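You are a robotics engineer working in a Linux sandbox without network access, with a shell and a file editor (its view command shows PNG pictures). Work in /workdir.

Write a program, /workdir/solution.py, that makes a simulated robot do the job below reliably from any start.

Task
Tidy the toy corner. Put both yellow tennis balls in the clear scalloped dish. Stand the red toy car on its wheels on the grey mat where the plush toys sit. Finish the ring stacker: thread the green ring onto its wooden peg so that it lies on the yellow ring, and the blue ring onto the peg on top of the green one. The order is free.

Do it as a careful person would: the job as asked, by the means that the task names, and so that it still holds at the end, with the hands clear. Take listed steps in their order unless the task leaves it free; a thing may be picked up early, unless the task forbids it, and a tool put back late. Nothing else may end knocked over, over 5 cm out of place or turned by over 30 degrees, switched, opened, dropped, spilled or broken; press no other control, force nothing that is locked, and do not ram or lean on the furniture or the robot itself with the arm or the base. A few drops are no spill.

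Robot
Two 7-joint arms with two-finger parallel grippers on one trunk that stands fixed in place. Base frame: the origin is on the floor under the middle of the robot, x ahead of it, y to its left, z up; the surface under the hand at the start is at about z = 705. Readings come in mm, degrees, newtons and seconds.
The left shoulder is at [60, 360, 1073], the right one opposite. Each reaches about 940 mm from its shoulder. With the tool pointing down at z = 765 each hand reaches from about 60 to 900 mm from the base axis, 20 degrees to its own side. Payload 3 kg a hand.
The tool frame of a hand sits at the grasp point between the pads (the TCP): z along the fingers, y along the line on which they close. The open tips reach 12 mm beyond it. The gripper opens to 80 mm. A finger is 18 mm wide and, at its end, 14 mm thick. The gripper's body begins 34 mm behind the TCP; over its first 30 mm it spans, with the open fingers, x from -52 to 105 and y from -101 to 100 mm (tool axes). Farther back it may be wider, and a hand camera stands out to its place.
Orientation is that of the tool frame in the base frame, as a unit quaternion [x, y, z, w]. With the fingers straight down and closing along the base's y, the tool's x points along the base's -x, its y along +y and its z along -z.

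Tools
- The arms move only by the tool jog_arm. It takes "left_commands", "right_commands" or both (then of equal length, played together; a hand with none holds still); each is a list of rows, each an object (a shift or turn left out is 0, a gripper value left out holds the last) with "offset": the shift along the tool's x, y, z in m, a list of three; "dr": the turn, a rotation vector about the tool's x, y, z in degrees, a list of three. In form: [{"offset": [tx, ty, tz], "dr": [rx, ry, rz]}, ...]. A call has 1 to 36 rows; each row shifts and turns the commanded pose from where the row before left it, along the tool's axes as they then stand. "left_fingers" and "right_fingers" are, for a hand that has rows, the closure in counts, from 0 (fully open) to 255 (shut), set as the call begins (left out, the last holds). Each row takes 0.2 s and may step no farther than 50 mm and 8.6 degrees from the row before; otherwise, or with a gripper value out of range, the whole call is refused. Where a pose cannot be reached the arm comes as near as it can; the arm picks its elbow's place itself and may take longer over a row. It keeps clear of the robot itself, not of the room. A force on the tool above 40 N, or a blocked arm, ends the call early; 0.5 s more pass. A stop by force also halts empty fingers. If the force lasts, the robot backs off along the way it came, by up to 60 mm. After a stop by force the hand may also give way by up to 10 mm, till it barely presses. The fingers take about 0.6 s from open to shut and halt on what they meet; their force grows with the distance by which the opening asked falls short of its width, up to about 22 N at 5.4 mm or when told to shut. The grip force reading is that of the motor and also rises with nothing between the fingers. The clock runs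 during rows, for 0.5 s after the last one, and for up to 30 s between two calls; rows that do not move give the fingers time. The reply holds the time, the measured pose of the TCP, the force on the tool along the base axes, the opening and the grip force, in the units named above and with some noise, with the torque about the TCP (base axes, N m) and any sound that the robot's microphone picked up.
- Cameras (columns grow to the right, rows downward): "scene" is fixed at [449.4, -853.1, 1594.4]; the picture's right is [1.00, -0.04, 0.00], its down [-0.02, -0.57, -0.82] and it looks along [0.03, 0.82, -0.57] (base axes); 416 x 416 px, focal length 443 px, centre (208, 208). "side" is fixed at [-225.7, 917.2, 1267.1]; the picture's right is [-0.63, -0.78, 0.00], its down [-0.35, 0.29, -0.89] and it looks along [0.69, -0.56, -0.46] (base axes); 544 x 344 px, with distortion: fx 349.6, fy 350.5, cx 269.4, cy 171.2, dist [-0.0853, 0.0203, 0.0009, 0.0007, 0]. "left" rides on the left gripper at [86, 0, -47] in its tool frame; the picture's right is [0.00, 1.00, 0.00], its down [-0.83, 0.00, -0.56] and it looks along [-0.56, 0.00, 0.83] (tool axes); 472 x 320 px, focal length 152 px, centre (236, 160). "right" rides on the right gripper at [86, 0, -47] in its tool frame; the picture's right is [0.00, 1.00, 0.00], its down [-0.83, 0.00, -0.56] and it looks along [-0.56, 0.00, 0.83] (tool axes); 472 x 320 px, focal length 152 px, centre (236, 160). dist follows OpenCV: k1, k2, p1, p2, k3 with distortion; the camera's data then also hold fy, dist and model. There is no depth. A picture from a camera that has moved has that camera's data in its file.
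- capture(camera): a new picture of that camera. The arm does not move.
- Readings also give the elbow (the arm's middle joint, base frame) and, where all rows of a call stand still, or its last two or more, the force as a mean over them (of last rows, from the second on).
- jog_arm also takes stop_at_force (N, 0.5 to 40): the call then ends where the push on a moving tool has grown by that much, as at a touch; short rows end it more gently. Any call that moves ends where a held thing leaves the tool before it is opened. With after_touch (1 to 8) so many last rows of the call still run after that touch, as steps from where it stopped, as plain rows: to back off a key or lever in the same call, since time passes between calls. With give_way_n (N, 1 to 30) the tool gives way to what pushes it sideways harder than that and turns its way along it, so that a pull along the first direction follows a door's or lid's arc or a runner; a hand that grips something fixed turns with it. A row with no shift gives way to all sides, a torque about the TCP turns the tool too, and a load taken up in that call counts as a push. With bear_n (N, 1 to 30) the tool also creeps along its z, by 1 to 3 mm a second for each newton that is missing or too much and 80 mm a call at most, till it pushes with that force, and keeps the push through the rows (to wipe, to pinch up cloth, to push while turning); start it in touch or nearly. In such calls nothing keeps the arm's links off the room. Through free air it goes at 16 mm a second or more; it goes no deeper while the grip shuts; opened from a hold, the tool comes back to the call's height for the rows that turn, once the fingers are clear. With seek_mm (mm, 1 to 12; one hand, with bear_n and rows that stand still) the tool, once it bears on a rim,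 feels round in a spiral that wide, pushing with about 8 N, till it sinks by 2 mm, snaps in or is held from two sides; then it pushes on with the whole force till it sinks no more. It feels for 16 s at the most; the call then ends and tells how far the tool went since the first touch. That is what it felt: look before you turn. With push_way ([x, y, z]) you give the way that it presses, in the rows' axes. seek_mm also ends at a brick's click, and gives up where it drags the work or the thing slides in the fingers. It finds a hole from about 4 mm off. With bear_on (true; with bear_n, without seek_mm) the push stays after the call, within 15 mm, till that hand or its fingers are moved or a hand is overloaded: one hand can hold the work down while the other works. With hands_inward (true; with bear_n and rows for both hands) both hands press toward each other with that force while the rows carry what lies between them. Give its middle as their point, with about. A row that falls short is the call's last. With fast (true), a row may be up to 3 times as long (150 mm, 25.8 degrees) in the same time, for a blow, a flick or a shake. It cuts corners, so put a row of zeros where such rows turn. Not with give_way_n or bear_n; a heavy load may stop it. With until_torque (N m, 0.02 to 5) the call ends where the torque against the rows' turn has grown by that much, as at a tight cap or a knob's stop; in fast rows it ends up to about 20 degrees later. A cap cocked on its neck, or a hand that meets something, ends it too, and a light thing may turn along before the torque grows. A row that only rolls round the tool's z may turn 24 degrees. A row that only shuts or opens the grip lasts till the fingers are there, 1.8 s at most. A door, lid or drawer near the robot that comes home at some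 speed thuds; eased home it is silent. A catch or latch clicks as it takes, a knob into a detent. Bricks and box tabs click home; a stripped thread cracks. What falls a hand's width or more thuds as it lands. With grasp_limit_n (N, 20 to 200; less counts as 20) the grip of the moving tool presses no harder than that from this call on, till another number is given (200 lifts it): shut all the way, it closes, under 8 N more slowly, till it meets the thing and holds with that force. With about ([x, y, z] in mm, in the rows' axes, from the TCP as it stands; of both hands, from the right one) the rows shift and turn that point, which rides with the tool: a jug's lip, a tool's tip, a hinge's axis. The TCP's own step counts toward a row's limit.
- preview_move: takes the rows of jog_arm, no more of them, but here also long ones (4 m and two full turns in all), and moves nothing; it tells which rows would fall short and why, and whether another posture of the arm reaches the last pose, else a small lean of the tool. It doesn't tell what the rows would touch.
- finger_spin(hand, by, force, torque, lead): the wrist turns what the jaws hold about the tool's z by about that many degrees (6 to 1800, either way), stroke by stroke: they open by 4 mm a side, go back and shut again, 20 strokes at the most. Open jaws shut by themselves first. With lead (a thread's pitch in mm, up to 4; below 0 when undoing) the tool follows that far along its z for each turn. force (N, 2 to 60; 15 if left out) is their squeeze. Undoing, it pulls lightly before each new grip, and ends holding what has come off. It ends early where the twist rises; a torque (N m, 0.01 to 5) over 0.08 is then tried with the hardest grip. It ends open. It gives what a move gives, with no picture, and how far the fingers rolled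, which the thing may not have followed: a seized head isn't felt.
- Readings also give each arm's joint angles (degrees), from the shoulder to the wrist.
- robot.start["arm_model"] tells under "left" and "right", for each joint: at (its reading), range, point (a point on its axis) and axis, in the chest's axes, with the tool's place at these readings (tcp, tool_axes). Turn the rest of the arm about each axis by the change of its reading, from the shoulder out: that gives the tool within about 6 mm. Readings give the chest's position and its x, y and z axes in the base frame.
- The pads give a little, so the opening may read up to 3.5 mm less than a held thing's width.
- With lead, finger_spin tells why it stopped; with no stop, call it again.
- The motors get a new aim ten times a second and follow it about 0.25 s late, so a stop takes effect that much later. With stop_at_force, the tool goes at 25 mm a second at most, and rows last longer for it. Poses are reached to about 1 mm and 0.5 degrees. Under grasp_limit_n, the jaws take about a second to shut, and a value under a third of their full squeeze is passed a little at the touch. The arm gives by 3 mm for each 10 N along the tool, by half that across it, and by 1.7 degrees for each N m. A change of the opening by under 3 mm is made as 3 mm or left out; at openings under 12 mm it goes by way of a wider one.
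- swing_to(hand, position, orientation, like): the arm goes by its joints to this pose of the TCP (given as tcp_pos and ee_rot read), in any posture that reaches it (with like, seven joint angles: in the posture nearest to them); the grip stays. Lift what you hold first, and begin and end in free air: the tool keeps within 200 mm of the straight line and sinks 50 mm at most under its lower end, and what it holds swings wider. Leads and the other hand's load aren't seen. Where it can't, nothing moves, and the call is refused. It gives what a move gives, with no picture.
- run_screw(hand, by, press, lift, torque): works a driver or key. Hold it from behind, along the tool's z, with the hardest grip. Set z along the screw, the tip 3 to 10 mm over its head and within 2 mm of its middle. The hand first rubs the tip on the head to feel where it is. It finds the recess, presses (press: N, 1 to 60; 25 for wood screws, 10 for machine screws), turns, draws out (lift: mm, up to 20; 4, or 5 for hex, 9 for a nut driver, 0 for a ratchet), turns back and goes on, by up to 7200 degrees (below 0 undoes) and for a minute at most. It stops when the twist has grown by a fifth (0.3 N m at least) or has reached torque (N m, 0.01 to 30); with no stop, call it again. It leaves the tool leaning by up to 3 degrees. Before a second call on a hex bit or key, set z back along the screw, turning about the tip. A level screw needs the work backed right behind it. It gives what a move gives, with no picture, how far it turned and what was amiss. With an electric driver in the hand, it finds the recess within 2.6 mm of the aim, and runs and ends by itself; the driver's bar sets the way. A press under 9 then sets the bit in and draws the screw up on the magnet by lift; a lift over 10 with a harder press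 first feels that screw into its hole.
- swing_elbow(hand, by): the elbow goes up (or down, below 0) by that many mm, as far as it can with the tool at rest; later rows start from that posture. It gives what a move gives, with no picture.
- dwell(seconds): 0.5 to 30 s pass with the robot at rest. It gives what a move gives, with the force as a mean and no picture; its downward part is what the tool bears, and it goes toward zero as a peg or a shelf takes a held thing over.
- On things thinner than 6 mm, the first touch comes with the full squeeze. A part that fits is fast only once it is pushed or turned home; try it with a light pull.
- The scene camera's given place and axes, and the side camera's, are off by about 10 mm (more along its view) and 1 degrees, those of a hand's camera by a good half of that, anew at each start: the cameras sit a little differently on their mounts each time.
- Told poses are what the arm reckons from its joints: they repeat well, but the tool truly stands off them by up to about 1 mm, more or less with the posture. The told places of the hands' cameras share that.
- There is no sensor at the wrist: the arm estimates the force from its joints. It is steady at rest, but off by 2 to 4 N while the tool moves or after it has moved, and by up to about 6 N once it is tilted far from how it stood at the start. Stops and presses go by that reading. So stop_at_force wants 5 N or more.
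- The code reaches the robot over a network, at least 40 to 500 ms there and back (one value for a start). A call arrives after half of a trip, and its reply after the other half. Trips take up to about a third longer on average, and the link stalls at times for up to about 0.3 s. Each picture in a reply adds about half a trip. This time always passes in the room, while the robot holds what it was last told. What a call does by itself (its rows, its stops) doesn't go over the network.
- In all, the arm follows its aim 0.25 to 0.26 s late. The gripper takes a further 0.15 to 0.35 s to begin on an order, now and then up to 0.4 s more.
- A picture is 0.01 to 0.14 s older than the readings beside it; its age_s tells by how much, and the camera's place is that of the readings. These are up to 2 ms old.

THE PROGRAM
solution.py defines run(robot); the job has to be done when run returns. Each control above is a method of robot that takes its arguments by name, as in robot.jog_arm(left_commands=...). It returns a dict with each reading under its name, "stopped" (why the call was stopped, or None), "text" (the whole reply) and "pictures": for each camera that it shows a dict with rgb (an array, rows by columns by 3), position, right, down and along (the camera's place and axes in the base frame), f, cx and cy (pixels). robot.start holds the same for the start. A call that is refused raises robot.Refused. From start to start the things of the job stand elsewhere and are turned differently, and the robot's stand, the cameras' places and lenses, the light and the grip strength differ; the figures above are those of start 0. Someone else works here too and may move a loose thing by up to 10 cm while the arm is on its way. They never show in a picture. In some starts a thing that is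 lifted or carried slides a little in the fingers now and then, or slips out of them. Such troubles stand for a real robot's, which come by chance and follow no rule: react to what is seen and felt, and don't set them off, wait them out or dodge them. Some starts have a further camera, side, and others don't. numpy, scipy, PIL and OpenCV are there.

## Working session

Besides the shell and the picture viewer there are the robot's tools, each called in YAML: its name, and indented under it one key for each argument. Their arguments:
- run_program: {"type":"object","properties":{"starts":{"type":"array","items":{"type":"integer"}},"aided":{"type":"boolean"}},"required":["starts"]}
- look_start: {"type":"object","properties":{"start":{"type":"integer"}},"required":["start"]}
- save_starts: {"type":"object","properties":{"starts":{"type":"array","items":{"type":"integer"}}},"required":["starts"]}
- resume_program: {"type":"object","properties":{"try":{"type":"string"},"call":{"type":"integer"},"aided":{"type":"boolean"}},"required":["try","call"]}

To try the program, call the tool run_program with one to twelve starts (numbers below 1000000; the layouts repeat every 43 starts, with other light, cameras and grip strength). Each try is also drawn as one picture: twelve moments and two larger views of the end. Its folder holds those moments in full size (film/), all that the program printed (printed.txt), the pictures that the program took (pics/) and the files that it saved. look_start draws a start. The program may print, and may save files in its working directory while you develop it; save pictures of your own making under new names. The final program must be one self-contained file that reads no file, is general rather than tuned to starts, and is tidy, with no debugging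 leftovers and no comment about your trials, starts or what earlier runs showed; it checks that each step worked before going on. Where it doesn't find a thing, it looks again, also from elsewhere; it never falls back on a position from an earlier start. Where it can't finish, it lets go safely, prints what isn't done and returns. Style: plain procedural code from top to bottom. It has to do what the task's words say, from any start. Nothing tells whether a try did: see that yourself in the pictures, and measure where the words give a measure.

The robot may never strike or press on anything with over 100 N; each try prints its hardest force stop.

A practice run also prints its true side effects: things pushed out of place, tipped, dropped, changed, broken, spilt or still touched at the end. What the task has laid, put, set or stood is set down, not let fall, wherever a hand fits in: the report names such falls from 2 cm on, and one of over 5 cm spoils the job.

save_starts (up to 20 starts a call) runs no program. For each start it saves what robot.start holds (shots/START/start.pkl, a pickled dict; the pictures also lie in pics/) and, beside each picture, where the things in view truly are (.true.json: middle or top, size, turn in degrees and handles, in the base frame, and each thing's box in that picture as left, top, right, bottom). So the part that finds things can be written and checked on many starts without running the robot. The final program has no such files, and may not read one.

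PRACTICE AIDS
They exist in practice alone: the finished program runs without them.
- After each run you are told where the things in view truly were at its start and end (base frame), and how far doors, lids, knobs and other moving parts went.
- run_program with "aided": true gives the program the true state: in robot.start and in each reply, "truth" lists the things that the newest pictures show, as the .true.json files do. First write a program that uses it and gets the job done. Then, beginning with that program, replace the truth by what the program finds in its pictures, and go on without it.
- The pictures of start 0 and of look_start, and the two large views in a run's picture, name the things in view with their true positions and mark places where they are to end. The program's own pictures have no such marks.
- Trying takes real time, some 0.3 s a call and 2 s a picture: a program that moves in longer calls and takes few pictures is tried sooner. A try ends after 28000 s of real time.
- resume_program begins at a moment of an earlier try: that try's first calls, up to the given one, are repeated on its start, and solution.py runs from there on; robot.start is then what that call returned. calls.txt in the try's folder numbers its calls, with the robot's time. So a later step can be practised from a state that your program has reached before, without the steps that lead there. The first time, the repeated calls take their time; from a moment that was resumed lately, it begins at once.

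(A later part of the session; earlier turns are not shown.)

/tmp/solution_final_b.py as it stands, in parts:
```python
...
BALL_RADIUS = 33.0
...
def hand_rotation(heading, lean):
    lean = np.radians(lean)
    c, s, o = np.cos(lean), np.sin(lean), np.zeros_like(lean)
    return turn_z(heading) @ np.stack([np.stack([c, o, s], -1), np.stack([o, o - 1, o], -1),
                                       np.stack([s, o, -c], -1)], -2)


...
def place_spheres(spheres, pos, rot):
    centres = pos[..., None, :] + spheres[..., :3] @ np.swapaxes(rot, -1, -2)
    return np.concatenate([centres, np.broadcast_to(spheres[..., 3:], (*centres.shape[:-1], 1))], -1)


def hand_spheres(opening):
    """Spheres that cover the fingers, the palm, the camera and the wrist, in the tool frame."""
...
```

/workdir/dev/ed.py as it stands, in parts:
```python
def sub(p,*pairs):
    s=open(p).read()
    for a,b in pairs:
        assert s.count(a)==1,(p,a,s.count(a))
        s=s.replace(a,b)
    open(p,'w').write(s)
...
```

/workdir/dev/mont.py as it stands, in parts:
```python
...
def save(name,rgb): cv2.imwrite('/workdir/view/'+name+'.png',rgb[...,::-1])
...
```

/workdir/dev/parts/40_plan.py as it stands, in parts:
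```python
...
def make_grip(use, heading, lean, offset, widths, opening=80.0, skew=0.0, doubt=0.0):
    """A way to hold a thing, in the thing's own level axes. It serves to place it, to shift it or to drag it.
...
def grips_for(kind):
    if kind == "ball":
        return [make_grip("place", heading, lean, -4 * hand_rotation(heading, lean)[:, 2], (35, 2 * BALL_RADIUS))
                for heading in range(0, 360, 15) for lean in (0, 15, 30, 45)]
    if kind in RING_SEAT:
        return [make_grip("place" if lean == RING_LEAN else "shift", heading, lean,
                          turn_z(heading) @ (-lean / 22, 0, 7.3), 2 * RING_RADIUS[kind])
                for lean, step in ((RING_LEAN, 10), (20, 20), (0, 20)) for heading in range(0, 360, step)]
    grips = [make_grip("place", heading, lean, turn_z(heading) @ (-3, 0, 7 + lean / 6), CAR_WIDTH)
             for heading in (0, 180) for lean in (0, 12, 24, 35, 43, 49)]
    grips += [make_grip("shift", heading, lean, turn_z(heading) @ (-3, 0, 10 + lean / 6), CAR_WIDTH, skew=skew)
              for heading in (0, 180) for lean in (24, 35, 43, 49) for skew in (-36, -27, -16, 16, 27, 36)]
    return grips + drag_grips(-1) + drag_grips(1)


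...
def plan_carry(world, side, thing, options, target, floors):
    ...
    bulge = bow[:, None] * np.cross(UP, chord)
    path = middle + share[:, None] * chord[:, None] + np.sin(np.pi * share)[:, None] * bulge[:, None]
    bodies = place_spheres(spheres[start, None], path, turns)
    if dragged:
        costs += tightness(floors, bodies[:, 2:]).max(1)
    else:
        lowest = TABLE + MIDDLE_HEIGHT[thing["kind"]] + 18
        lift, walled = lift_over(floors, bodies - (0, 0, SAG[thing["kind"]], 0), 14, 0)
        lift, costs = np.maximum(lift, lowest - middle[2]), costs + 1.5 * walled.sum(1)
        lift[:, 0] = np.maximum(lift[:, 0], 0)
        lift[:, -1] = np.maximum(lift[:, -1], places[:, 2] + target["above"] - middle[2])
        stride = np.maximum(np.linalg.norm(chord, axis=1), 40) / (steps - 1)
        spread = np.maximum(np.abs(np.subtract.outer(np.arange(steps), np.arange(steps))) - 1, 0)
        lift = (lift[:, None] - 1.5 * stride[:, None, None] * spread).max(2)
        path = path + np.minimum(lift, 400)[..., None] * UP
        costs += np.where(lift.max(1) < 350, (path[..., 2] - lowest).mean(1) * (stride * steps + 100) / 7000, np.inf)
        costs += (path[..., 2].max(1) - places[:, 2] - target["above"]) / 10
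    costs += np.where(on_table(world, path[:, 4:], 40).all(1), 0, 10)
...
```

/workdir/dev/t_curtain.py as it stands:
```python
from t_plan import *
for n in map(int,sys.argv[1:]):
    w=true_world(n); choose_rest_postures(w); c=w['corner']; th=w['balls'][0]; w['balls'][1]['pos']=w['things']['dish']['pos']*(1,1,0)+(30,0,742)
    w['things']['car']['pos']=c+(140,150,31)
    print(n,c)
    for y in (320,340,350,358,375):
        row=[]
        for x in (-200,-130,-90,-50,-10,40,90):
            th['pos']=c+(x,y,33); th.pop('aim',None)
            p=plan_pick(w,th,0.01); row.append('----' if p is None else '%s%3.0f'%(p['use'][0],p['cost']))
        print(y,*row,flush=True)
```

run_program:
  starts: [42,61,62,64,65,66,67,68,69,70,71,72]

```text
start 42: the program ran to its end; ended at 332 s after 132 calls; force stops 0; side effects: none; picture: runs/027_start42/film.png
truly, at the start (base frame, mm): tennis ball middle [706.0, 145.0, 738.0], turned 28.0 degrees; clear scalloped dish middle [651.0, -54.0, 720.0], turned -85.0 degrees; tennis ball middle [432.0, 178.0, 738.0], turned 163.0 degrees; toy car middle [747.0, -260.0, 736.0], turned 163.0 degrees; grey top top [915.0, 208.0, 705.0], turned -90.0 degrees; green stacking ring middle [382.0, -226.0, 714.0], turned 121.0 degrees; ring stacker middle [918.0, -309.0, 776.0], turned -51.0 degrees; blue stacking ring middle [624.0, -300.0, 714.0], turned 68.0 degrees; front wheels of the red toy car middle [712.0, -250.0, 721.0], turned to -0.0 degrees (shut 0.0, open 360.0); rear wheels of the red toy car middle [782.0, -271.0, 721.0], turned to -0.0 degrees (shut 0.0, open 360.0); red cube block middle [680.0, -590.0, 721.0], turned -90.0 degrees; blue cylinder block middle [658.0, -643.0, 724.0], turned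 -73.0 degrees; left birch drawer middle [431.0, -306.0, 591.0], slid to 0.0 (shut 0.0, open 304.0)
truly, at the end (base frame, mm): tennis ball middle [692.0, -67.0, 742.0], turned 29.0 degrees; clear scalloped dish middle [651.0, -54.0, 720.0], turned -85.0 degrees; tennis ball middle [616.0, -36.0, 742.0], turned 163.0 degrees; toy car middle [807.0, 92.0, 736.0], turned -115.0 degrees; grey top top [915.0, 208.0, 705.0], turned -90.0 degrees; green stacking ring middle [918.0, -308.0, 784.0], turned 159.0 degrees; ring stacker middle [918.0, -309.0, 776.0], turned -51.0 degrees; blue stacking ring middle [918.0, -308.0, 802.0], turned 105.0 degrees
truly, parts that move: front wheels of the red toy car turns from 0 (shut) to 360 (open) degrees: -0 at the start, -28 to -0 on the way, -26.8 at the end; rear wheels of the red toy car turns from 0 (shut) to 360 (open) degrees: -0 at the start, -0 to 3.8 on the way, 1.2 at the end; left birch drawer slides from 0 (shut) to 304 (open) mm: 0 at the start, 0 to 0 on the way, 0 at the end; shape sorter lid turns from 0 (shut) to 115 (open) degrees: -0 at the start, -0 to -0 on the way, -0 at the end; top grey drawer slides from 0 (shut) to 296 (open) mm: 0 at the start, 0 to 0 on the way, 0 at the end

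start 61: the program ran to its end; ended at 325 s after 133 calls; force stops 0; side effects: none; picture: runs/027_start61/film.png
truly, at the start (base frame, mm): tennis ball middle [510.0, -7.0, 738.0], turned 159.0 degrees; clear scalloped dish middle [500.0, -198.0, 720.0], turned -90.0 degrees; tennis ball middle [245.0, 45.0, 738.0], turned -57.0 degrees; toy car middle [877.0, -349.0, 736.0], turned 85.0 degrees; grey top top [865.0, 209.0, 705.0], turned -90.0 degrees; green stacking ring middle [338.0, -368.0, 714.0], turned -162.0 degrees; ring stacker middle [650.0, -478.0, 776.0], turned -90.0 degrees; blue stacking ring middle [520.0, -402.0, 714.0], turned -61.0 degrees; yellow stacking ring middle [650.0, -478.0, 766.0], turned -90.0 degrees; orange stacking ring middle [650.0, -478.0, 748.0], turned -90.0 degrees; red stacking ring middle [650.0, -478.0, 730.0], turned -90.0 degrees; left birch drawer middle [381.0, -306.0, 591.0], slid to 0.0 (shut 0.0, open 304.0)
truly, at the end (base frame, mm): tennis ball middle [537.0, -159.0, 742.0], turned 159.0 degrees; clear scalloped dish middle [500.0, -198.0, 720.0], turned -90.0 degrees; tennis ball middle [460.0, -199.0, 742.0], turned -57.0 degrees; toy car middle [769.0, 137.0, 736.0], turned 22.0 degrees; grey top top [865.0, 209.0, 705.0], turned -90.0 degrees; green stacking ring middle [650.0, -479.0, 784.0], turned -151.0 degrees; ring stacker middle [650.0, -478.0, 776.0], turned -90.0 degrees; blue stacking ring middle [650.0, -477.0, 802.0], turned -62.0 degrees; yellow stacking ring middle [650.0, -478.0, 766.0], turned -90.0 degrees
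truly, parts that move: left birch drawer slides from 0 (shut) to 304 (open) mm: 0 at the start, 0 to 0 on the way, 0 at the end; shape sorter lid turns from 0 (shut) to 115 (open) degrees: -0 at the start, -0 to -0 on the way, -0 at the end; rear wheels of the red toy car turns from 0 (shut) to 360 (open) degrees: 0 at the start, -52.7 to 0 on the way, -48.1 at the end; front wheels of the red toy car turns from 0 (shut) to 360 (open) degrees: 0 at the start, -3.6 to 0 on the way, -3.6 at the end; top grey drawer slides from 0 (shut) to 296 (open) mm: 0 at the start, 0 to 0 on the way, 0 at the end; middle grey drawer slides from 0 (shut) to 296 (open) mm: 0 at the start, 0 to 0 on the way, 0 at the end

start 62: the program ran to its end; ended at 258 s after 113 calls; force stops 0; side effects: none; picture: runs/027_start62/film.png
truly, at the start (base frame, mm): tennis ball middle [630.0, 404.0, 738.0], turned -76.0 degrees; clear scalloped dish middle [680.0, 137.0, 720.0], turned 164.0 degrees; tennis ball middle [291.0, 535.0, 738.0], turned 68.0 degrees; toy car middle [931.0, 183.0, 736.0], turned 62.0 degrees; grey top top [865.0, 458.0, 705.0], turned -90.0 degrees; green stacking ring middle [334.0, -69.0, 714.0], turned -47.0 degrees; ring stacker middle [678.0, -153.0, 776.0], turned -128.0 degrees; blue stacking ring middle [522.0, -65.0, 714.0], turned -5.0 degrees; yellow stacking ring middle [678.0, -153.0, 766.0], turned -128.0 degrees; top grey drawer middle [374.0, 386.0, 567.0], slid to 0.0 (shut 0.0, open 296.0); orange stacking ring middle [678.0, -153.0, 748.0], turned -128.0 degrees
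truly, at the end (base frame, mm): tennis ball middle [724.0, 147.0, 742.0], turned -76.0 degrees; clear scalloped dish middle [680.0, 137.0, 720.0], turned 164.0 degrees; tennis ball middle [639.0, 135.0, 742.0], turned 68.0 degrees; toy car middle [779.0, 347.0, 736.0], turned 168.0 degrees; grey top top [865.0, 458.0, 705.0], turned -90.0 degrees; green stacking ring middle [679.0, -153.0, 784.0], turned -40.0 degrees; ring stacker middle [678.0, -153.0, 776.0], turned -128.0 degrees; blue stacking ring middle [679.0, -153.0, 802.0], turned -5.0 degrees; green hexagon block middle [608.0, -499.0, 724.0], turned -39.0 degrees
truly, parts that move: top grey drawer slides from 0 (shut) to 296 (open) mm: 0 at the start, 0 to 0 on the way, 0 at the end; left birch drawer slides from 0 (shut) to 304 (open) mm: 0 at the start, 0 to 0 on the way, 0 at the end; shape sorter lid turns from 0 (shut) to 115 (open) degrees: -0 at the start, -0 to -0 on the way, -0 at the end; rear wheels of the red toy car turns from 0 (shut) to 360 (open) degrees: 0 at the start, -0.4 to 0.1 on the way, -0.4 at the end; front wheels of the red toy car turns from 0 (shut) to 360 (open) degrees: 0 at the start, 0 to 538.2 on the way, 535.4 at the end

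start 64: the program ran to its end; ended at 299 s after 134 calls; force stops 0; side effects: none; picture: runs/027_start64/film.png
truly, at the start (base frame, mm): tennis ball middle [603.0, 565.0, 738.0], turned -48.0 degrees; clear scalloped dish middle [653.0, 263.0, 720.0], turned 50.0 degrees; tennis ball middle [384.0, 640.0, 738.0], turned 171.0 degrees; toy car middle [951.0, 223.0, 736.0], turned -71.0 degrees; grey top top [865.0, 659.0, 705.0], turned -90.0 degrees; green stacking ring middle [288.0, 92.0, 714.0], turned 159.0 degrees; ring stacker middle [650.0, -7.0, 776.0], turned -90.0 degrees; blue stacking ring middle [480.0, -67.0, 714.0], turned -90.0 degrees; yellow stacking ring middle [650.0, -7.0, 766.0], turned -90.0 degrees; orange stacking ring middle [650.0, -7.0, 748.0], turned -90.0 degrees; red stacking ring middle [650.0, -7.0, 730.0], turned -90.0 degrees; red cube block middle [630.0, -140.0, 721.0], turned -90.0 degrees; blue cylinder block middle [608.0, -193.0, 724.0], turned -73.0 degrees; shape sorter lid middle [763.0, -215.0, 794.0], turned to -0.0 degrees (shut 0.0, open 115.0); yellow triangle block middle [635.0, -243.0, 724.0], turned -56.0 degrees; shape sorter box middle [765.0, -215.0, 747.0], turned -90.0 degrees
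truly, at the end (base frame, mm): tennis ball middle [640.0, 298.0, 742.0], turned -48.0 degrees; clear scalloped dish middle [653.0, 263.0, 720.0], turned 50.0 degrees; tennis ball middle [641.0, 212.0, 742.0], turned 159.0 degrees; toy car middle [797.0, 602.0, 736.0], turned 36.0 degrees; grey top top [865.0, 659.0, 705.0], turned -90.0 degrees; green stacking ring middle [651.0, -8.0, 784.0], turned -136.0 degrees; ring stacker middle [650.0, -7.0, 776.0], turned -90.0 degrees; blue stacking ring middle [651.0, -7.0, 802.0], turned -75.0 degrees; glockenspiel mallet middle [512.0, -470.0, 713.0], turned -90.0 degrees; toy glockenspiel middle [600.0, -470.0, 718.0], turned -90.0 degrees
truly, parts that move: shape sorter lid turns from 0 (shut) to 115 (open) degrees: -0 at the start, -0 to -0 on the way, -0 at the end; rear wheels of the red toy car turns from 0 (shut) to 360 (open) degrees: -0 at the start, -0.2 to 3 on the way, 3 at the end; front wheels of the red toy car turns from 0 (shut) to 360 (open) degrees: -0 at the start, -863.4 to 0.2 on the way, -862 at the end

start 65: the program ran to its end; ended at 298 s after 126 calls; force stops 0; side effects: none; picture: runs/027_start65/film.png
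truly, at the start (base frame, mm): tennis ball middle [583.0, 201.0, 738.0], turned 13.0 degrees; clear scalloped dish middle [566.0, -28.0, 720.0], turned 3.0 degrees; tennis ball middle [340.0, 274.0, 738.0], turned 144.0 degrees; toy car middle [790.0, -23.0, 736.0], turned -157.0 degrees; grey top top [915.0, 208.0, 705.0], turned -90.0 degrees; green stacking ring middle [408.0, -386.0, 714.0], turned -108.0 degrees; ring stacker middle [854.0, -316.0, 776.0], turned -146.0 degrees; blue stacking ring middle [656.0, -403.0, 714.0], turned -45.0 degrees; yellow stacking ring middle [854.0, -316.0, 766.0], turned -146.0 degrees; orange stacking ring middle [854.0, -316.0, 748.0], turned -146.0 degrees; front wheels of the red toy car middle [757.0, -37.0, 721.0], turned to -0.0 degrees (shut 0.0, open 360.0); red stacking ring middle [854.0, -316.0, 730.0], turned -146.0 degrees; rear wheels of the red toy car middle [823.0, -9.0, 721.0], turned to -0.0 degrees (shut 0.0, open 360.0)
truly, at the end (base frame, mm): tennis ball middle [613.0, -31.0, 742.0], turned 17.0 degrees; clear scalloped dish middle [566.0, -28.0, 720.0], turned 3.0 degrees; tennis ball middle [535.0, -4.0, 742.0], turned 144.0 degrees; toy car middle [856.0, 165.0, 736.0], turned -157.0 degrees; grey top top [915.0, 208.0, 705.0], turned -90.0 degrees; green stacking ring middle [853.0, -317.0, 784.0], turned -75.0 degrees; ring stacker middle [854.0, -316.0, 776.0], turned -146.0 degrees; blue stacking ring middle [854.0, -317.0, 802.0], turned -29.0 degrees
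truly, parts that move: front wheels of the red toy car turns from 0 (shut) to 360 (open) degrees: -0 at the start, -1.9 to -0 on the way, -1.8 at the end; rear wheels of the red toy car turns from 0 (shut) to 360 (open) degrees: -0 at the start, -1 to 0.2 on the way, -1 at the end; shape sorter lid turns from 0 (shut) to 115 (open) degrees: -0 at the start, -0 to -0 on the way, -0 at the end

start 66: the program ran to its end; ended at 286 s after 114 calls; force stops 0; side effects: none; picture: runs/027_start66/film.png
truly, at the start (base frame, mm): tennis ball middle [585.0, 290.0, 738.0], turned 12.0 degrees; clear scalloped dish middle [500.0, 83.0, 720.0], turned -90.0 degrees; tennis ball middle [316.0, 214.0, 738.0], turned -118.0 degrees; toy car middle [794.0, -23.0, 736.0], turned 98.0 degrees; grey top top [865.0, 208.0, 705.0], turned -90.0 degrees; green stacking ring middle [424.0, -296.0, 714.0], turned -32.0 degrees; ring stacker middle [568.0, -317.0, 776.0], turned -171.0 degrees; blue stacking ring middle [525.0, -164.0, 714.0], turned -127.0 degrees; yellow stacking ring middle [568.0, -317.0, 766.0], turned -171.0 degrees; orange stacking ring middle [568.0, -317.0, 748.0], turned -171.0 degrees; red stacking ring middle [568.0, -317.0, 730.0], turned -171.0 degrees; rear wheels of the red toy car middle [799.0, -59.0, 721.0], turned to 0.0 degrees (shut 0.0, open 360.0); front wheels of the red toy car middle [789.0, 13.0, 721.0], turned to 0.0 degrees (shut 0.0, open 360.0)
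truly, at the end (base frame, mm): tennis ball middle [529.0, 49.0, 742.0], turned 28.0 degrees; clear scalloped dish middle [500.0, 83.0, 720.0], turned -90.0 degrees; tennis ball middle [470.0, 108.0, 742.0], turned -118.0 degrees; toy car middle [806.0, 133.0, 736.0], turned 124.0 degrees; grey top top [865.0, 208.0, 705.0], turned -90.0 degrees; green stacking ring middle [567.0, -318.0, 784.0], turned -32.0 degrees; ring stacker middle [568.0, -317.0, 776.0], turned -171.0 degrees; blue stacking ring middle [570.0, -317.0, 802.0], turned -127.0 degrees; yellow stacking ring middle [568.0, -317.0, 766.0], turned -171.0 degrees; orange stacking ring middle [568.0, -317.0, 748.0], turned -171.0 degrees
truly, parts that move: rear wheels of the red toy car turns from 0 (shut) to 360 (open) degrees: 0 at the start, 0 to 0.1 on the way, 0.1 at the end; front wheels of the red toy car turns from 0 (shut) to 360 (open) degrees: 0 at the start, -0.9 to 0 on the way, -0 at the end; shape sorter lid turns from 0 (shut) to 115 (open) degrees: -0 at the start, -0 to -0 on the way, -0 at the end

start 67: the program ran to its end; ended at 261 s after 114 calls; force stops 0; side effects: none; picture: runs/027_start67/film.png
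truly, at the start (base frame, mm): tennis ball middle [660.0, 299.0, 738.0], turned 80.0 degrees; clear scalloped dish middle [550.0, 10.0, 720.0], turned -90.0 degrees; tennis ball middle [376.0, -8.0, 738.0], turned 68.0 degrees; toy car middle [832.0, -125.0, 736.0], turned 80.0 degrees; grey top top [915.0, 208.0, 705.0], turned -90.0 degrees; green stacking ring middle [358.0, -330.0, 714.0], turned 123.0 degrees; ring stacker middle [636.0, -200.0, 776.0], turned -99.0 degrees; blue stacking ring middle [611.0, -402.0, 714.0], turned 154.0 degrees; yellow stacking ring middle [636.0, -200.0, 766.0], turned -99.0 degrees; orange stacking ring middle [636.0, -200.0, 748.0], turned -99.0 degrees; red stacking ring middle [636.0, -200.0, 730.0], turned -99.0 degrees; red cube block middle [680.0, -590.0, 721.0], turned -90.0 degrees
truly, at the end (base frame, mm): tennis ball middle [588.0, 32.0, 742.0], turned 156.0 degrees; clear scalloped dish middle [550.0, 10.0, 720.0], turned -90.0 degrees; tennis ball middle [511.0, 9.0, 742.0], turned 68.0 degrees; toy car middle [808.0, 93.0, 736.0], turned 56.0 degrees; grey top top [915.0, 208.0, 705.0], turned -90.0 degrees; green stacking ring middle [636.0, -200.0, 784.0], turned 106.0 degrees; ring stacker middle [636.0, -200.0, 776.0], turned -99.0 degrees; blue stacking ring middle [637.0, -199.0, 802.0], turned 133.0 degrees
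truly, parts that move: left birch drawer slides from 0 (shut) to 304 (open) mm: 0 at the start, 0 to 0 on the way, 0 at the end; shape sorter lid turns from 0 (shut) to 115 (open) degrees: -0 at the start, -0 to -0 on the way, -0 at the end; rear wheels of the red toy car turns from 0 (shut) to 360 (open) degrees: 0 at the start, -0.1 to 0.5 on the way, 0.4 at the end; top grey drawer slides from 0 (shut) to 296 (open) mm: 0 at the start, 0 to 0 on the way, 0 at the end; front wheels of the red toy car turns from 0 (shut) to 360 (open) degrees: 0 at the start, -0.1 to 1.1 on the way, 1.1 at the end; middle grey drawer slides from 0 (shut) to 296 (open) mm: 0 at the start, 0 to 0 on the way, 0 at the end

start 68: the program ran to its end; ended at 311 s after 137 calls; force stops 0; side effects: none; picture: runs/027_start68/film.png
truly, at the start (base frame, mm): tennis ball middle [591.0, 355.0, 738.0], turned 44.0 degrees; clear scalloped dish middle [550.0, 137.0, 720.0], turned -90.0 degrees; tennis ball middle [393.0, 356.0, 738.0], turned -88.0 degrees; toy car middle [894.0, -17.0, 736.0], turned -59.0 degrees; grey top top [915.0, 308.0, 705.0], turned -90.0 degrees; green stacking ring middle [362.0, -218.0, 714.0], turned 14.0 degrees; ring stacker middle [694.0, -204.0, 776.0], turned -35.0 degrees; blue stacking ring middle [550.0, -290.0, 714.0], turned -140.0 degrees; yellow stacking ring middle [694.0, -204.0, 766.0], turned -35.0 degrees; orange stacking ring middle [694.0, -204.0, 748.0], turned -35.0 degrees; red stacking ring middle [694.0, -204.0, 730.0], turned -35.0 degrees; top grey drawer middle [424.0, 236.0, 567.0], slid to 0.0 (shut 0.0, open 296.0); left birch drawer middle [431.0, -206.0, 591.0], slid to 0.0 (shut 0.0, open 304.0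)
truly, at the end (base frame, mm): tennis ball middle [581.0, 101.0, 742.0], turned 44.0 degrees; clear scalloped dish middle [550.0, 137.0, 720.0], turned -90.0 degrees; tennis ball middle [528.0, 169.0, 742.0], turned -88.0 degrees; toy car middle [857.0, 236.0, 736.0], turned -151.0 degrees; grey top top [915.0, 308.0, 705.0], turned -90.0 degrees; green stacking ring middle [694.0, -206.0, 784.0], turned 14.0 degrees; ring stacker middle [694.0, -204.0, 776.0], turned -35.0 degrees; blue stacking ring middle [695.0, -204.0, 802.0], turned -140.0 degrees
truly, parts that move: top grey drawer slides from 0 (shut) to 296 (open) mm: 0 at the start, 0 to 0 on the way, 0 at the end; left birch drawer slides from 0 (shut) to 304 (open) mm: 0 at the start, 0 to 0 on the way, 0 at the end; shape sorter lid turns from 0 (shut) to 115 (open) degrees: -0 at the start, -0 to -0 on the way, -0 at the end; rear wheels of the red toy car turns from 0 (shut) to 360 (open) degrees: -0 at the start, -5 to 0.2 on the way, -2.8 at the end; front wheels of the red toy car turns from 0 (shut) to 360 (open) degrees: -0 at the start, -0 to 52 on the way, 48.3 at the end; middle grey drawer slides from 0 (shut) to 296 (open) mm: 0 at the start, 0 to 0 on the way, 0 at the end

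start 69: the program ran to its end; ended at 278 s after 120 calls; force stops 0; side effects: none; picture: runs/027_start69/film.png
truly, at the start (base frame, mm): tennis ball middle [608.0, 639.0, 738.0], turned -165.0 degrees; clear scalloped dish middle [500.0, 377.0, 720.0], turned -90.0 degrees; tennis ball middle [243.0, 559.0, 738.0], turned 114.0 degrees; toy car middle [937.0, 234.0, 736.0], turned -166.0 degrees; grey top top [865.0, 559.0, 705.0], turned -90.0 degrees; green stacking ring middle [251.0, 53.0, 714.0], turned 104.0 degrees; ring stacker middle [798.0, 20.0, 776.0], turned -80.0 degrees; blue stacking ring middle [532.0, 80.0, 714.0], turned 58.0 degrees; yellow stacking ring middle [798.0, 20.0, 766.0], turned -80.0 degrees; orange stacking ring middle [798.0, 20.0, 748.0], turned -80.0 degrees; red stacking ring middle [798.0, 20.0, 730.0], turned -80.0 degrees; red cube block middle [630.0, -240.0, 721.0], turned -90.0 degrees; blue cylinder block middle [608.0, -293.0, 724.0], turned -73.0 degrees; shape sorter lid middle [763.0, -315.0, 794.0], turned to -0.0 degrees (shut 0.0, open 115.0)
truly, at the end (base frame, mm): tennis ball middle [537.0, 353.0, 742.0], turned -138.0 degrees; clear scalloped dish middle [500.0, 377.0, 720.0], turned -90.0 degrees; tennis ball middle [463.0, 385.0, 742.0], turned 112.0 degrees; toy car middle [795.0, 484.0, 736.0], turned -129.0 degrees; grey top top [865.0, 559.0, 705.0], turned -90.0 degrees; green stacking ring middle [799.0, 19.0, 784.0], turned -2.0 degrees; ring stacker middle [798.0, 20.0, 776.0], turned -80.0 degrees; blue stacking ring middle [798.0, 20.0, 802.0], turned 58.0 degrees; glockenspiel mallet middle [512.0, -570.0, 713.0], turned -90.0 degrees
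truly, parts that move: shape sorter lid turns from 0 (shut) to 115 (open) degrees: -0 at the start, -0 to -0 on the way, -0 at the end; front wheels of the red toy car turns from 0 (shut) to 360 (open) degrees: 0 at the start, -1.6 to 0.5 on the way, -1.6 at the end; rear wheels of the red toy car turns from 0 (shut) to 360 (open) degrees: 0 at the start, -0.9 to 0.5 on the way, -0.9 at the end

start 70: the program ran to its end; ended at 517 s after 207 calls; force stops 0; side effects: none; picture: runs/027_start70/film.png
truly, at the start (base frame, mm): tennis ball middle [704.0, 239.0, 738.0], turned 25.0 degrees; clear scalloped dish middle [635.0, -55.0, 720.0], turned -24.0 degrees; tennis ball middle [407.0, 322.0, 738.0], turned -144.0 degrees; toy car middle [877.0, -44.0, 736.0], turned -138.0 degrees; grey top top [965.0, 208.0, 705.0], turned -90.0 degrees; green stacking ring middle [419.0, -348.0, 714.0], turned -82.0 degrees; ring stacker middle [920.0, -382.0, 776.0], turned -124.0 degrees; blue stacking ring middle [612.0, -374.0, 714.0], turned -50.0 degrees; left birch drawer middle [481.0, -306.0, 591.0], slid to 0.0 (shut 0.0, open 304.0); red cube block middle [730.0, -590.0, 721.0], turned -90.0 degrees; blue cylinder block middle [708.0, -643.0, 724.0], turned -73.0 degrees
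truly, at the end (base frame, mm): tennis ball middle [708.0, 349.0, 738.0], turned -27.0 degrees; clear scalloped dish middle [635.0, -55.0, 720.0], turned -24.0 degrees; tennis ball middle [651.0, -20.0, 742.0], turned -144.0 degrees; toy car middle [885.0, 196.0, 736.0], turned -170.0 degrees; grey top top [965.0, 208.0, 705.0], turned -90.0 degrees; green stacking ring middle [921.0, -380.0, 784.0], turned -37.0 degrees; ring stacker middle [920.0, -382.0, 776.0], turned -124.0 degrees; blue stacking ring middle [920.0, -383.0, 802.0], turned -20.0 degrees
truly, parts that move: left birch drawer slides from 0 (shut) to 304 (open) mm: 0 at the start, 0 to 0 on the way, 0 at the end; shape sorter lid turns from 0 (shut) to 115 (open) degrees: -0 at the start, -0 to -0 on the way, -0 at the end; top grey drawer slides from 0 (shut) to 296 (open) mm: 0 at the start, 0 to 0 on the way, 0 at the end; front wheels of the red toy car turns from 0 (shut) to 360 (open) degrees: -0 at the start, -425 to 0.1 on the way, -423.8 at the end; rear wheels of the red toy car turns from 0 (shut) to 360 (open) degrees: -0 at the start, -432.8 to 0.2 on the way, -432.7 at the end; middle grey drawer slides from 0 (shut) to 296 (open) mm: 0 at the start, 0 to 0 on the way, 0 at the end
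Not done: the two tennis balls are not both in the dish

start 71: the program ran to its end; ended at 253 s after 118 calls; force stops 0; side effects: none; picture: runs/027_start71/film.png
truly, at the start (base frame, mm): tennis ball middle [637.0, 666.0, 738.0], turned -17.0 degrees; clear scalloped dish middle [556.0, 363.0, 720.0], turned -170.0 degrees; tennis ball middle [265.0, 700.0, 738.0], turned 94.0 degrees; toy car middle [904.0, 200.0, 736.0], turned -44.0 degrees; grey top top [865.0, 658.0, 705.0], turned -90.0 degrees; green stacking ring middle [383.0, 105.0, 714.0], turned -179.0 degrees; ring stacker middle [659.0, 94.0, 776.0], turned 6.0 degrees; blue stacking ring middle [491.0, 48.0, 714.0], turned -151.0 degrees; yellow stacking ring middle [659.0, 94.0, 766.0], turned 6.0 degrees; orange stacking ring middle [659.0, 94.0, 748.0], turned 6.0 degrees; red stacking ring middle [659.0, 94.0, 730.0], turned 6.0 degrees; red cube block middle [630.0, -140.0, 721.0], turned -90.0 degrees; blue cylinder block middle [608.0, -193.0, 724.0], turned -73.0 degrees; yellow triangle block middle [635.0, -243.0, 724.0], turned -56.0 degrees; shape sorter lid middle [763.0, -215.0, 794.0], turned to -0.0 degrees (shut 0.0, open 115.0)
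truly, at the end (base frame, mm): tennis ball middle [605.0, 372.0, 742.0], turned -17.0 degrees; clear scalloped dish middle [556.0, 363.0, 720.0], turned -170.0 degrees; tennis ball middle [518.0, 352.0, 742.0], turned 94.0 degrees; toy car middle [817.0, 585.0, 736.0], turned -46.0 degrees; grey top top [865.0, 658.0, 705.0], turned -90.0 degrees; green stacking ring middle [660.0, 94.0, 784.0], turned -179.0 degrees; ring stacker middle [659.0, 94.0, 776.0], turned 6.0 degrees; blue stacking ring middle [660.0, 93.0, 802.0], turned -147.0 degrees; glockenspiel mallet middle [512.0, -470.0, 713.0], turned -90.0 degrees; toy glockenspiel middle [600.0, -470.0, 718.0], turned -90.0 degrees
truly, parts that move: shape sorter lid turns from 0 (shut) to 115 (open) degrees: -0 at the start, -0 to -0 on the way, -0 at the end; rear wheels of the red toy car turns from 0 (shut) to 360 (open) degrees: 0 at the start, -967.3 to 0 on the way, -966.5 at the end; front wheels of the red toy car turns from 0 (shut) to 360 (open) degrees: 0 at the start, -975.9 to 0 on the way, -975.6 at the end; top grey drawer slides from 0 (shut) to 296 (open) mm: 0 at the start, 0 to 0 on the way, 0 at the end

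start 72: the program ran to its end; ended at 383 s after 157 calls; force stops 0; side effects: none; picture: runs/027_start72/film.png
truly, at the start (base frame, mm): tennis ball middle [536.0, 242.0, 738.0], turned -147.0 degrees; clear scalloped dish middle [487.0, -151.0, 720.0], turned 11.0 degrees; tennis ball middle [474.0, 41.0, 738.0], turned 124.0 degrees; toy car middle [900.0, -106.0, 736.0], turned 70.0 degrees; grey top top [865.0, 208.0, 705.0], turned -90.0 degrees; green stacking ring middle [372.0, -384.0, 714.0], turned -123.0 degrees; ring stacker middle [725.0, -394.0, 776.0], turned 16.0 degrees; blue stacking ring middle [527.0, -394.0, 714.0], turned -35.0 degrees; yellow stacking ring middle [725.0, -394.0, 766.0], turned 16.0 degrees; orange stacking ring middle [725.0, -394.0, 748.0], turned 16.0 degrees; red stacking ring middle [725.0, -394.0, 730.0], turned 16.0 degrees; red cube block middle [630.0, -590.0, 721.0], turned -90.0 degrees; blue cylinder block middle [608.0, -643.0, 724.0], turned -73.0 degrees; left birch drawer middle [381.0, -306.0, 591.0], slid to 0.0 (shut 0.0, open 304.0)
truly, at the end (base frame, mm): tennis ball middle [465.0, -120.0, 742.0], turned -147.0 degrees; clear scalloped dish middle [487.0, -151.0, 720.0], turned 11.0 degrees; tennis ball middle [484.0, -201.0, 742.0], turned 124.0 degrees; toy car middle [778.0, 136.0, 736.0], turned 24.0 degrees; grey top top [865.0, 208.0, 705.0], turned -90.0 degrees; green stacking ring middle [725.0, -394.0, 784.0], turned -120.0 degrees; ring stacker middle [725.0, -394.0, 776.0], turned 16.0 degrees; blue stacking ring middle [727.0, -393.0, 802.0], turned -32.0 degrees
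truly, parts that move: left birch drawer slides from 0 (shut) to 304 (open) mm: 0 at the start, 0 to 0 on the way, 0 at the end; shape sorter lid turns from 0 (shut) to 115 (open) degrees: -0 at the start, -0 to -0 on the way, -0 at the end; top grey drawer slides from 0 (shut) to 296 (open) mm: 0 at the start, 0 to 0 on the way, 0 at the end; rear wheels of the red toy car turns from 0 (shut) to 360 (open) degrees: 0 at the start, -0.8 to 1.5 on the way, -0.2 at the end; front wheels of the red toy car turns from 0 (shut) to 360 (open) degrees: 0 at the start, -343.5 to 0 on the way, -342.4 at the end
```

```bash
cd /workdir && grep -c dwell runs/027_*/calls.txt | tr '\n' ' '; sed -n '88,135p' runs/027_start70/calls.txt | awk '{printf "%s:%s:%s ",$1,$2,$4}'; echo; ls runs/027_start70/pics | grep png | tail -38 | tr '\n' ' '
```

```text
runs/027_start42/calls.txt:0 runs/027_start61/calls.txt:0 runs/027_start62/calls.txt:0 runs/027_start64/calls.txt:1 runs/027_start65/calls.txt:0 runs/027_start66/calls.txt:0 runs/027_start67/calls.txt:0 runs/027_start68/calls.txt:0 runs/027_start69/calls.txt:1 runs/027_start70/calls.txt:2 runs/027_start71/calls.txt:0 runs/027_start72/calls.txt:4 88:214.8:dwell 89:215.1:capture 90:220.2:swing_to 91:220.4:capture 92:223.7:jog_arm 93:228.4:jog_arm 94:228.6:capture 95:231.6:jog_arm 96:233.4:jog_arm 97:238.5:jog_arm 98:238.7:capture 99:244.9:jog_arm 100:245.2:capture 101:248.4:jog_arm 102:248.6:capture 103:250.2:jog_arm 104:255.7:jog_arm 105:257.1:jog_arm 106:259.8:jog_arm 107:260.1:capture 108:265.4:swing_to 109:265.6:capture 110:268.4:jog_arm 111:273.4:jog_arm 112:273.6:capture 113:276.6:jog_arm 114:278.4:jog_arm 115:281.7:jog_arm 116:281.9:capture 117:287.6:jog_arm 118:287.8:capture 119:291.0:jog_arm 120:291.3:capture 121:292.9:jog_arm 122:297.8:jog_arm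 123:299.1:jog_arm 124:301.9:jog_arm 125:302.1:capture 126:308.6:swing_to 127:308.9:capture 128:314.2:swing_to 129:314.4:capture 130:320.0:swing_to 131:322.4:swing_to 132:324.8:swing_to 133:326.5:swing_to 134:326.7:capture 135:331.6:swing_to 
095_left.png 103_right.png 106_right.png 116_right.png 118_right.png 122_right.png 127_scene.png 129_right.png 131_right.png 137_right.png 139_right.png 143_right.png 147_scene.png 149_right.png 151_right.png 157_right.png 159_right.png 162_right.png 167_left.png 170_left.png 175_right.png 178_right.png 180_right.png 183_right.png 187_right.png 191_scene.png 193_right.png 198_right.png 200_right.png 206_left.png 213_right.png 218_left.png 221_left.png 223_left.png 229_right.png 232_right.png 239_left.png 246_right.png 
```

View /workdir/runs/027_start70/film.png

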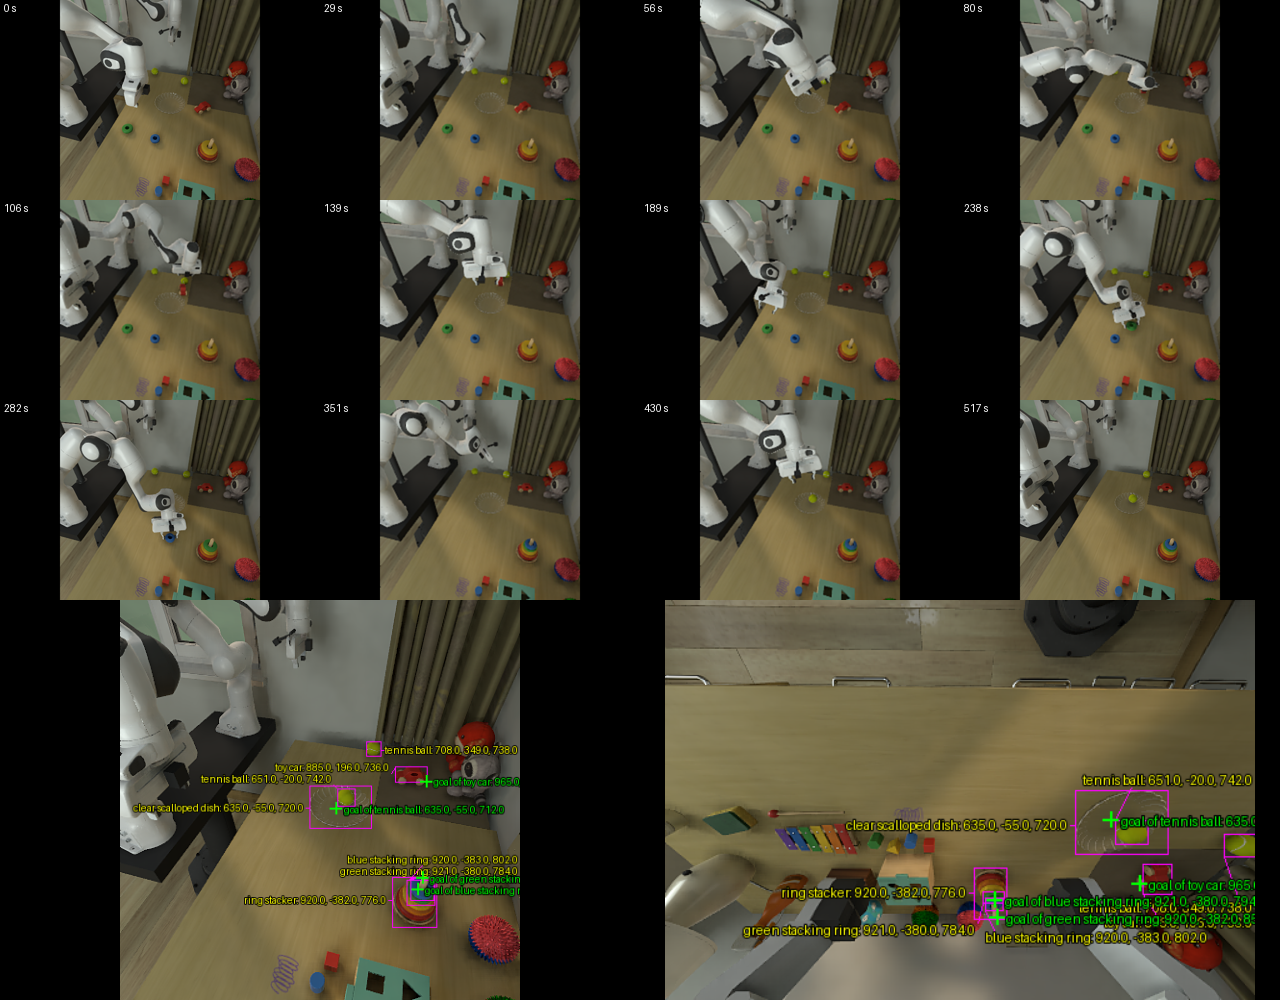

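```bash
cd /workdir && sed -n '20,88p' runs/027_start70/calls.txt | awk '{printf "%s:%s:%s ",$1,$2,substr($4,1,3)}'; echo; python - <<'EOF'
from PIL import Image, ImageDraw
import glob,json
fs=sorted(glob.glob('runs/027_start70/pics/*.png'))[10:26]
W=Image.new('RGB',(472*4,320*4))
for i,f in enumerate(fs):
    im=Image.open(f).convert('RGB').point(lambda v:255*(v/255)**0.75).resize((472,320)); ImageDraw.Draw(im).text((4,4),f.split('/')[-1],fill=(255,255,0)); W.paste(im,((i%4)*472,(i//4)*320))
W.save('/tmp/m70.png')
EOF
```

```text
20:43.0:cap 21:48.8:swi 22:51.0:swi 23:53.1:swi 24:56.3:swi 25:58.7:swi 26:58.9:cap 27:64.3:jog 28:69.2:jog 29:69.5:cap 30:72.8:jog 31:74.5:jog 32:79.7:jog 33:79.9:cap 34:81.2:jog 35:83.7:jog 36:85.5:jog 37:88.2:jog 38:88.4:cap 39:95.6:swi 40:98.1:swi 41:101.0:swi 42:103.1:swi 43:105.2:swi 44:106.4:swi 45:106.7:cap 46:109.6:jog 47:114.4:jog 48:114.7:cap 49:117.1:jog 50:123.1:swi 51:125.3:swi 52:127.4:swi 53:130.9:swi 54:133.2:swi 55:133.4:cap 56:139.0:swi 57:141.2:swi 58:143.7:swi 59:145.6:swi 60:147.4:swi 61:147.7:cap 62:150.4:jog 63:155.2:jog 64:155.4:cap 65:158.4:jog 66:160.4:jog 67:166.5:jog 68:166.7:cap 69:169.2:jog 70:170.8:jog 71:173.5:jog 72:173.7:cap 73:179.0:swi 74:181.5:swi 75:183.5:swi 76:185.4:swi 77:189.3:swi 78:189.6:cap 79:192.9:jog 80:197.7:jog 81:197.9:cap 82:201.1:jog 83:203.0:jog 84:206.3:jog 85:207.8:dwe 86:209.4:jog 87:212.1:jog 88:214.8:dwe 
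```

View /tmp/m70.png

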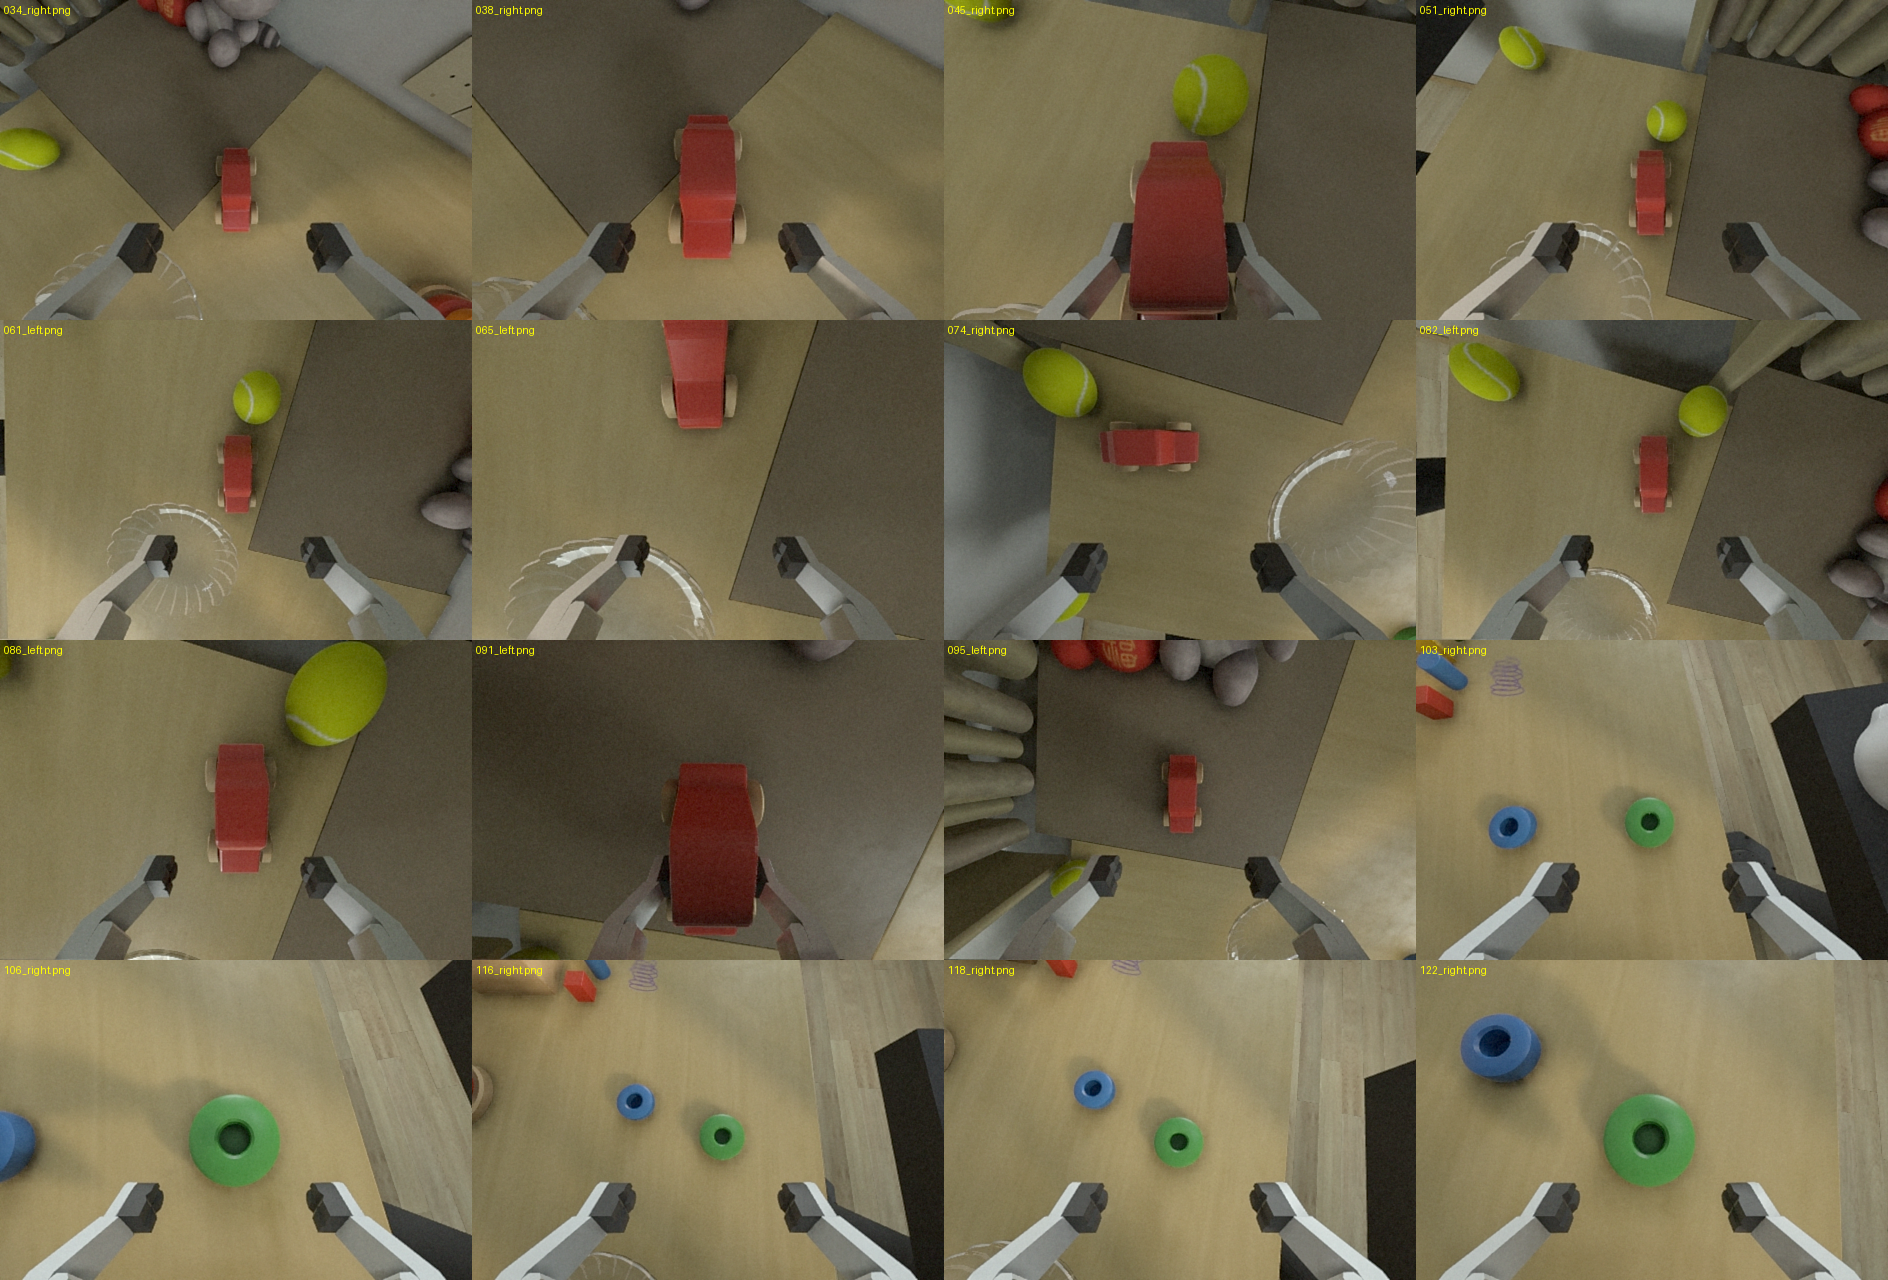

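```bash
cd /workdir/dev && python - <<'EOF'
from ed import *
sub('parts/40_plan.py',
('''        return [make_grip("place", heading, lean, -4 * hand_rotation(heading, lean)[:, 2], (35, 2 * BALL_RADIUS))
                for heading in range(0, 360, 15) for lean in (0, 15, 30, 45)]
''','''        return [make_grip("place", heading, lean, -4 * hand_rotation(heading, lean)[:, 2], (35, 2 * BALL_RADIUS),
                          doubt=max(0, lean - 50)) for heading in range(0, 360, 15) for lean in (0, 15, 30, 45, 58)]
'''),
('''        lift, costs = np.maximum(lift, lowest - middle[2]), costs + 1.5 * walled.sum(1)
''','''        lift[:, :2] = np.where(lift[:, :2] > 1000, 0, lift[:, :2])
        lift, costs = np.maximum(lift, lowest - middle[2]), costs + 1.5 * walled.sum(1)
'''))
s=open('t_curtain.py').read()
s=s.replace("for y in (320,340,350,358,375):","for y in (345,358,366,375,384):").replace("'%s%3.0f'%(p['use'][0],p['cost'])","'%s%3.0f/L%.0f'%(p['use'][0],p['cost'],np.degrees(np.arccos(-p['option']['rot'][2,2])))").replace("(-200,-130,-90,-50,-10,40,90)","(-130,-90,-70,-54,-10,40,90)")
open('t_curtain.py','w').write(s)
EOF
(OMP_NUM_THREADS=1 python t_curtain.py 27 37 > /tmp/k1.txt & OMP_NUM_THREADS=1 python t_curtain.py 36 33 > /tmp/k2.txt; wait); cat /tmp/k1.txt /tmp/k2.txt; python - <<'EOF'
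from t_plan import *
g=[g for g in grips_for('ball') if g['cost']>0][0]
S=place_spheres(hand_spheres(80.),np.array([0,0,33.])+g['offset'],g['rot']); print('lowest point of the hand above the table',(S[:,2]-S[:,3]).min())
EOF
```

```text
27 [762. -16. 705.]
345 p  9/L15 p 10/L45 p 10/L45 p 10/L45 p 14/L45 p 14/L45 p 14/L45
358 p  9/L30 p 11/L45 p 22/L45 p 22/L58 p 23/L58 p 24/L58 p 24/L45
366 p  9/L30 p 17/L45 p 22/L58 p 24/L58 p 25/L58 p 27/L58 p 28/L58
375 p  9/L30 p 18/L45 p 24/L58 p 26/L58 p 26/L58 p 28/L58 ----
384 p 10/L30 p 19/L45 p 28/L58 ---- ---- ---- ----
37 [712. -16. 705.]
345 p  9/L30 p 10/L45 p 11/L45 p 11/L45 p 15/L45 p 15/L45 p 14/L45
358 p 10/L30 p 10/L45 p 19/L45 p 22/L58 p 23/L58 p 24/L45 p 24/L58
366 p  9/L30 p 15/L45 p 22/L58 p 24/L58 p 26/L58 p 26/L58 p 27/L58
375 p 10/L30 p 19/L45 p 24/L58 p 27/L58 p 27/L58 p 28/L58 p 30/L58
384 p 10/L30 p 18/L45 p 26/L58 ---- ---- ---- ----
36 [662. 234. 705.]
345 p  9/L30 p 11/L45 p 11/L45 p 12/L45 p 12/L45 p 13/L45 p 15/L45
358 p 10/L30 p 12/L45 p 19/L45 p 24/L58 p 25/L58 p 27/L58 p 27/L58
366 p 10/L45 p 15/L45 p 23/L58 p 26/L58 p 27/L58 p 28/L58 p 28/L58
375 p 11/L30 p 17/L45 p 25/L58 p 26/L58 p 30/L58 p 30/L58 p 31/L58
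384 p 11/L30 p 19/L45 p 27/L58 p 34/L58 p 39/L58 p 37/L58 p 39/L58
33 [662. 334. 705.]
345 p  9/L30 p 11/L45 p 11/L45 p 13/L45 p 13/L45 p 13/L45 p 14/L45
358 p 10/L30 p 12/L45 p 21/L45 p 25/L58 p 25/L58 p 28/L58 p 28/L58
366 p 11/L45 p 15/L30 p 23/L58 p 26/L58 p 28/L58 p 28/L58 p 29/L58
375 p 11/L30 p 17/L45 p 26/L58 p 28/L58 p 29/L58 p 31/L58 p 32/L58
384 p 11/L30 p 20/L45 p 28/L58 p 34/L58 p 40/L58 p 39/L58 p 40/L58
lowest point of the hand above the table 15.748843785447342
```

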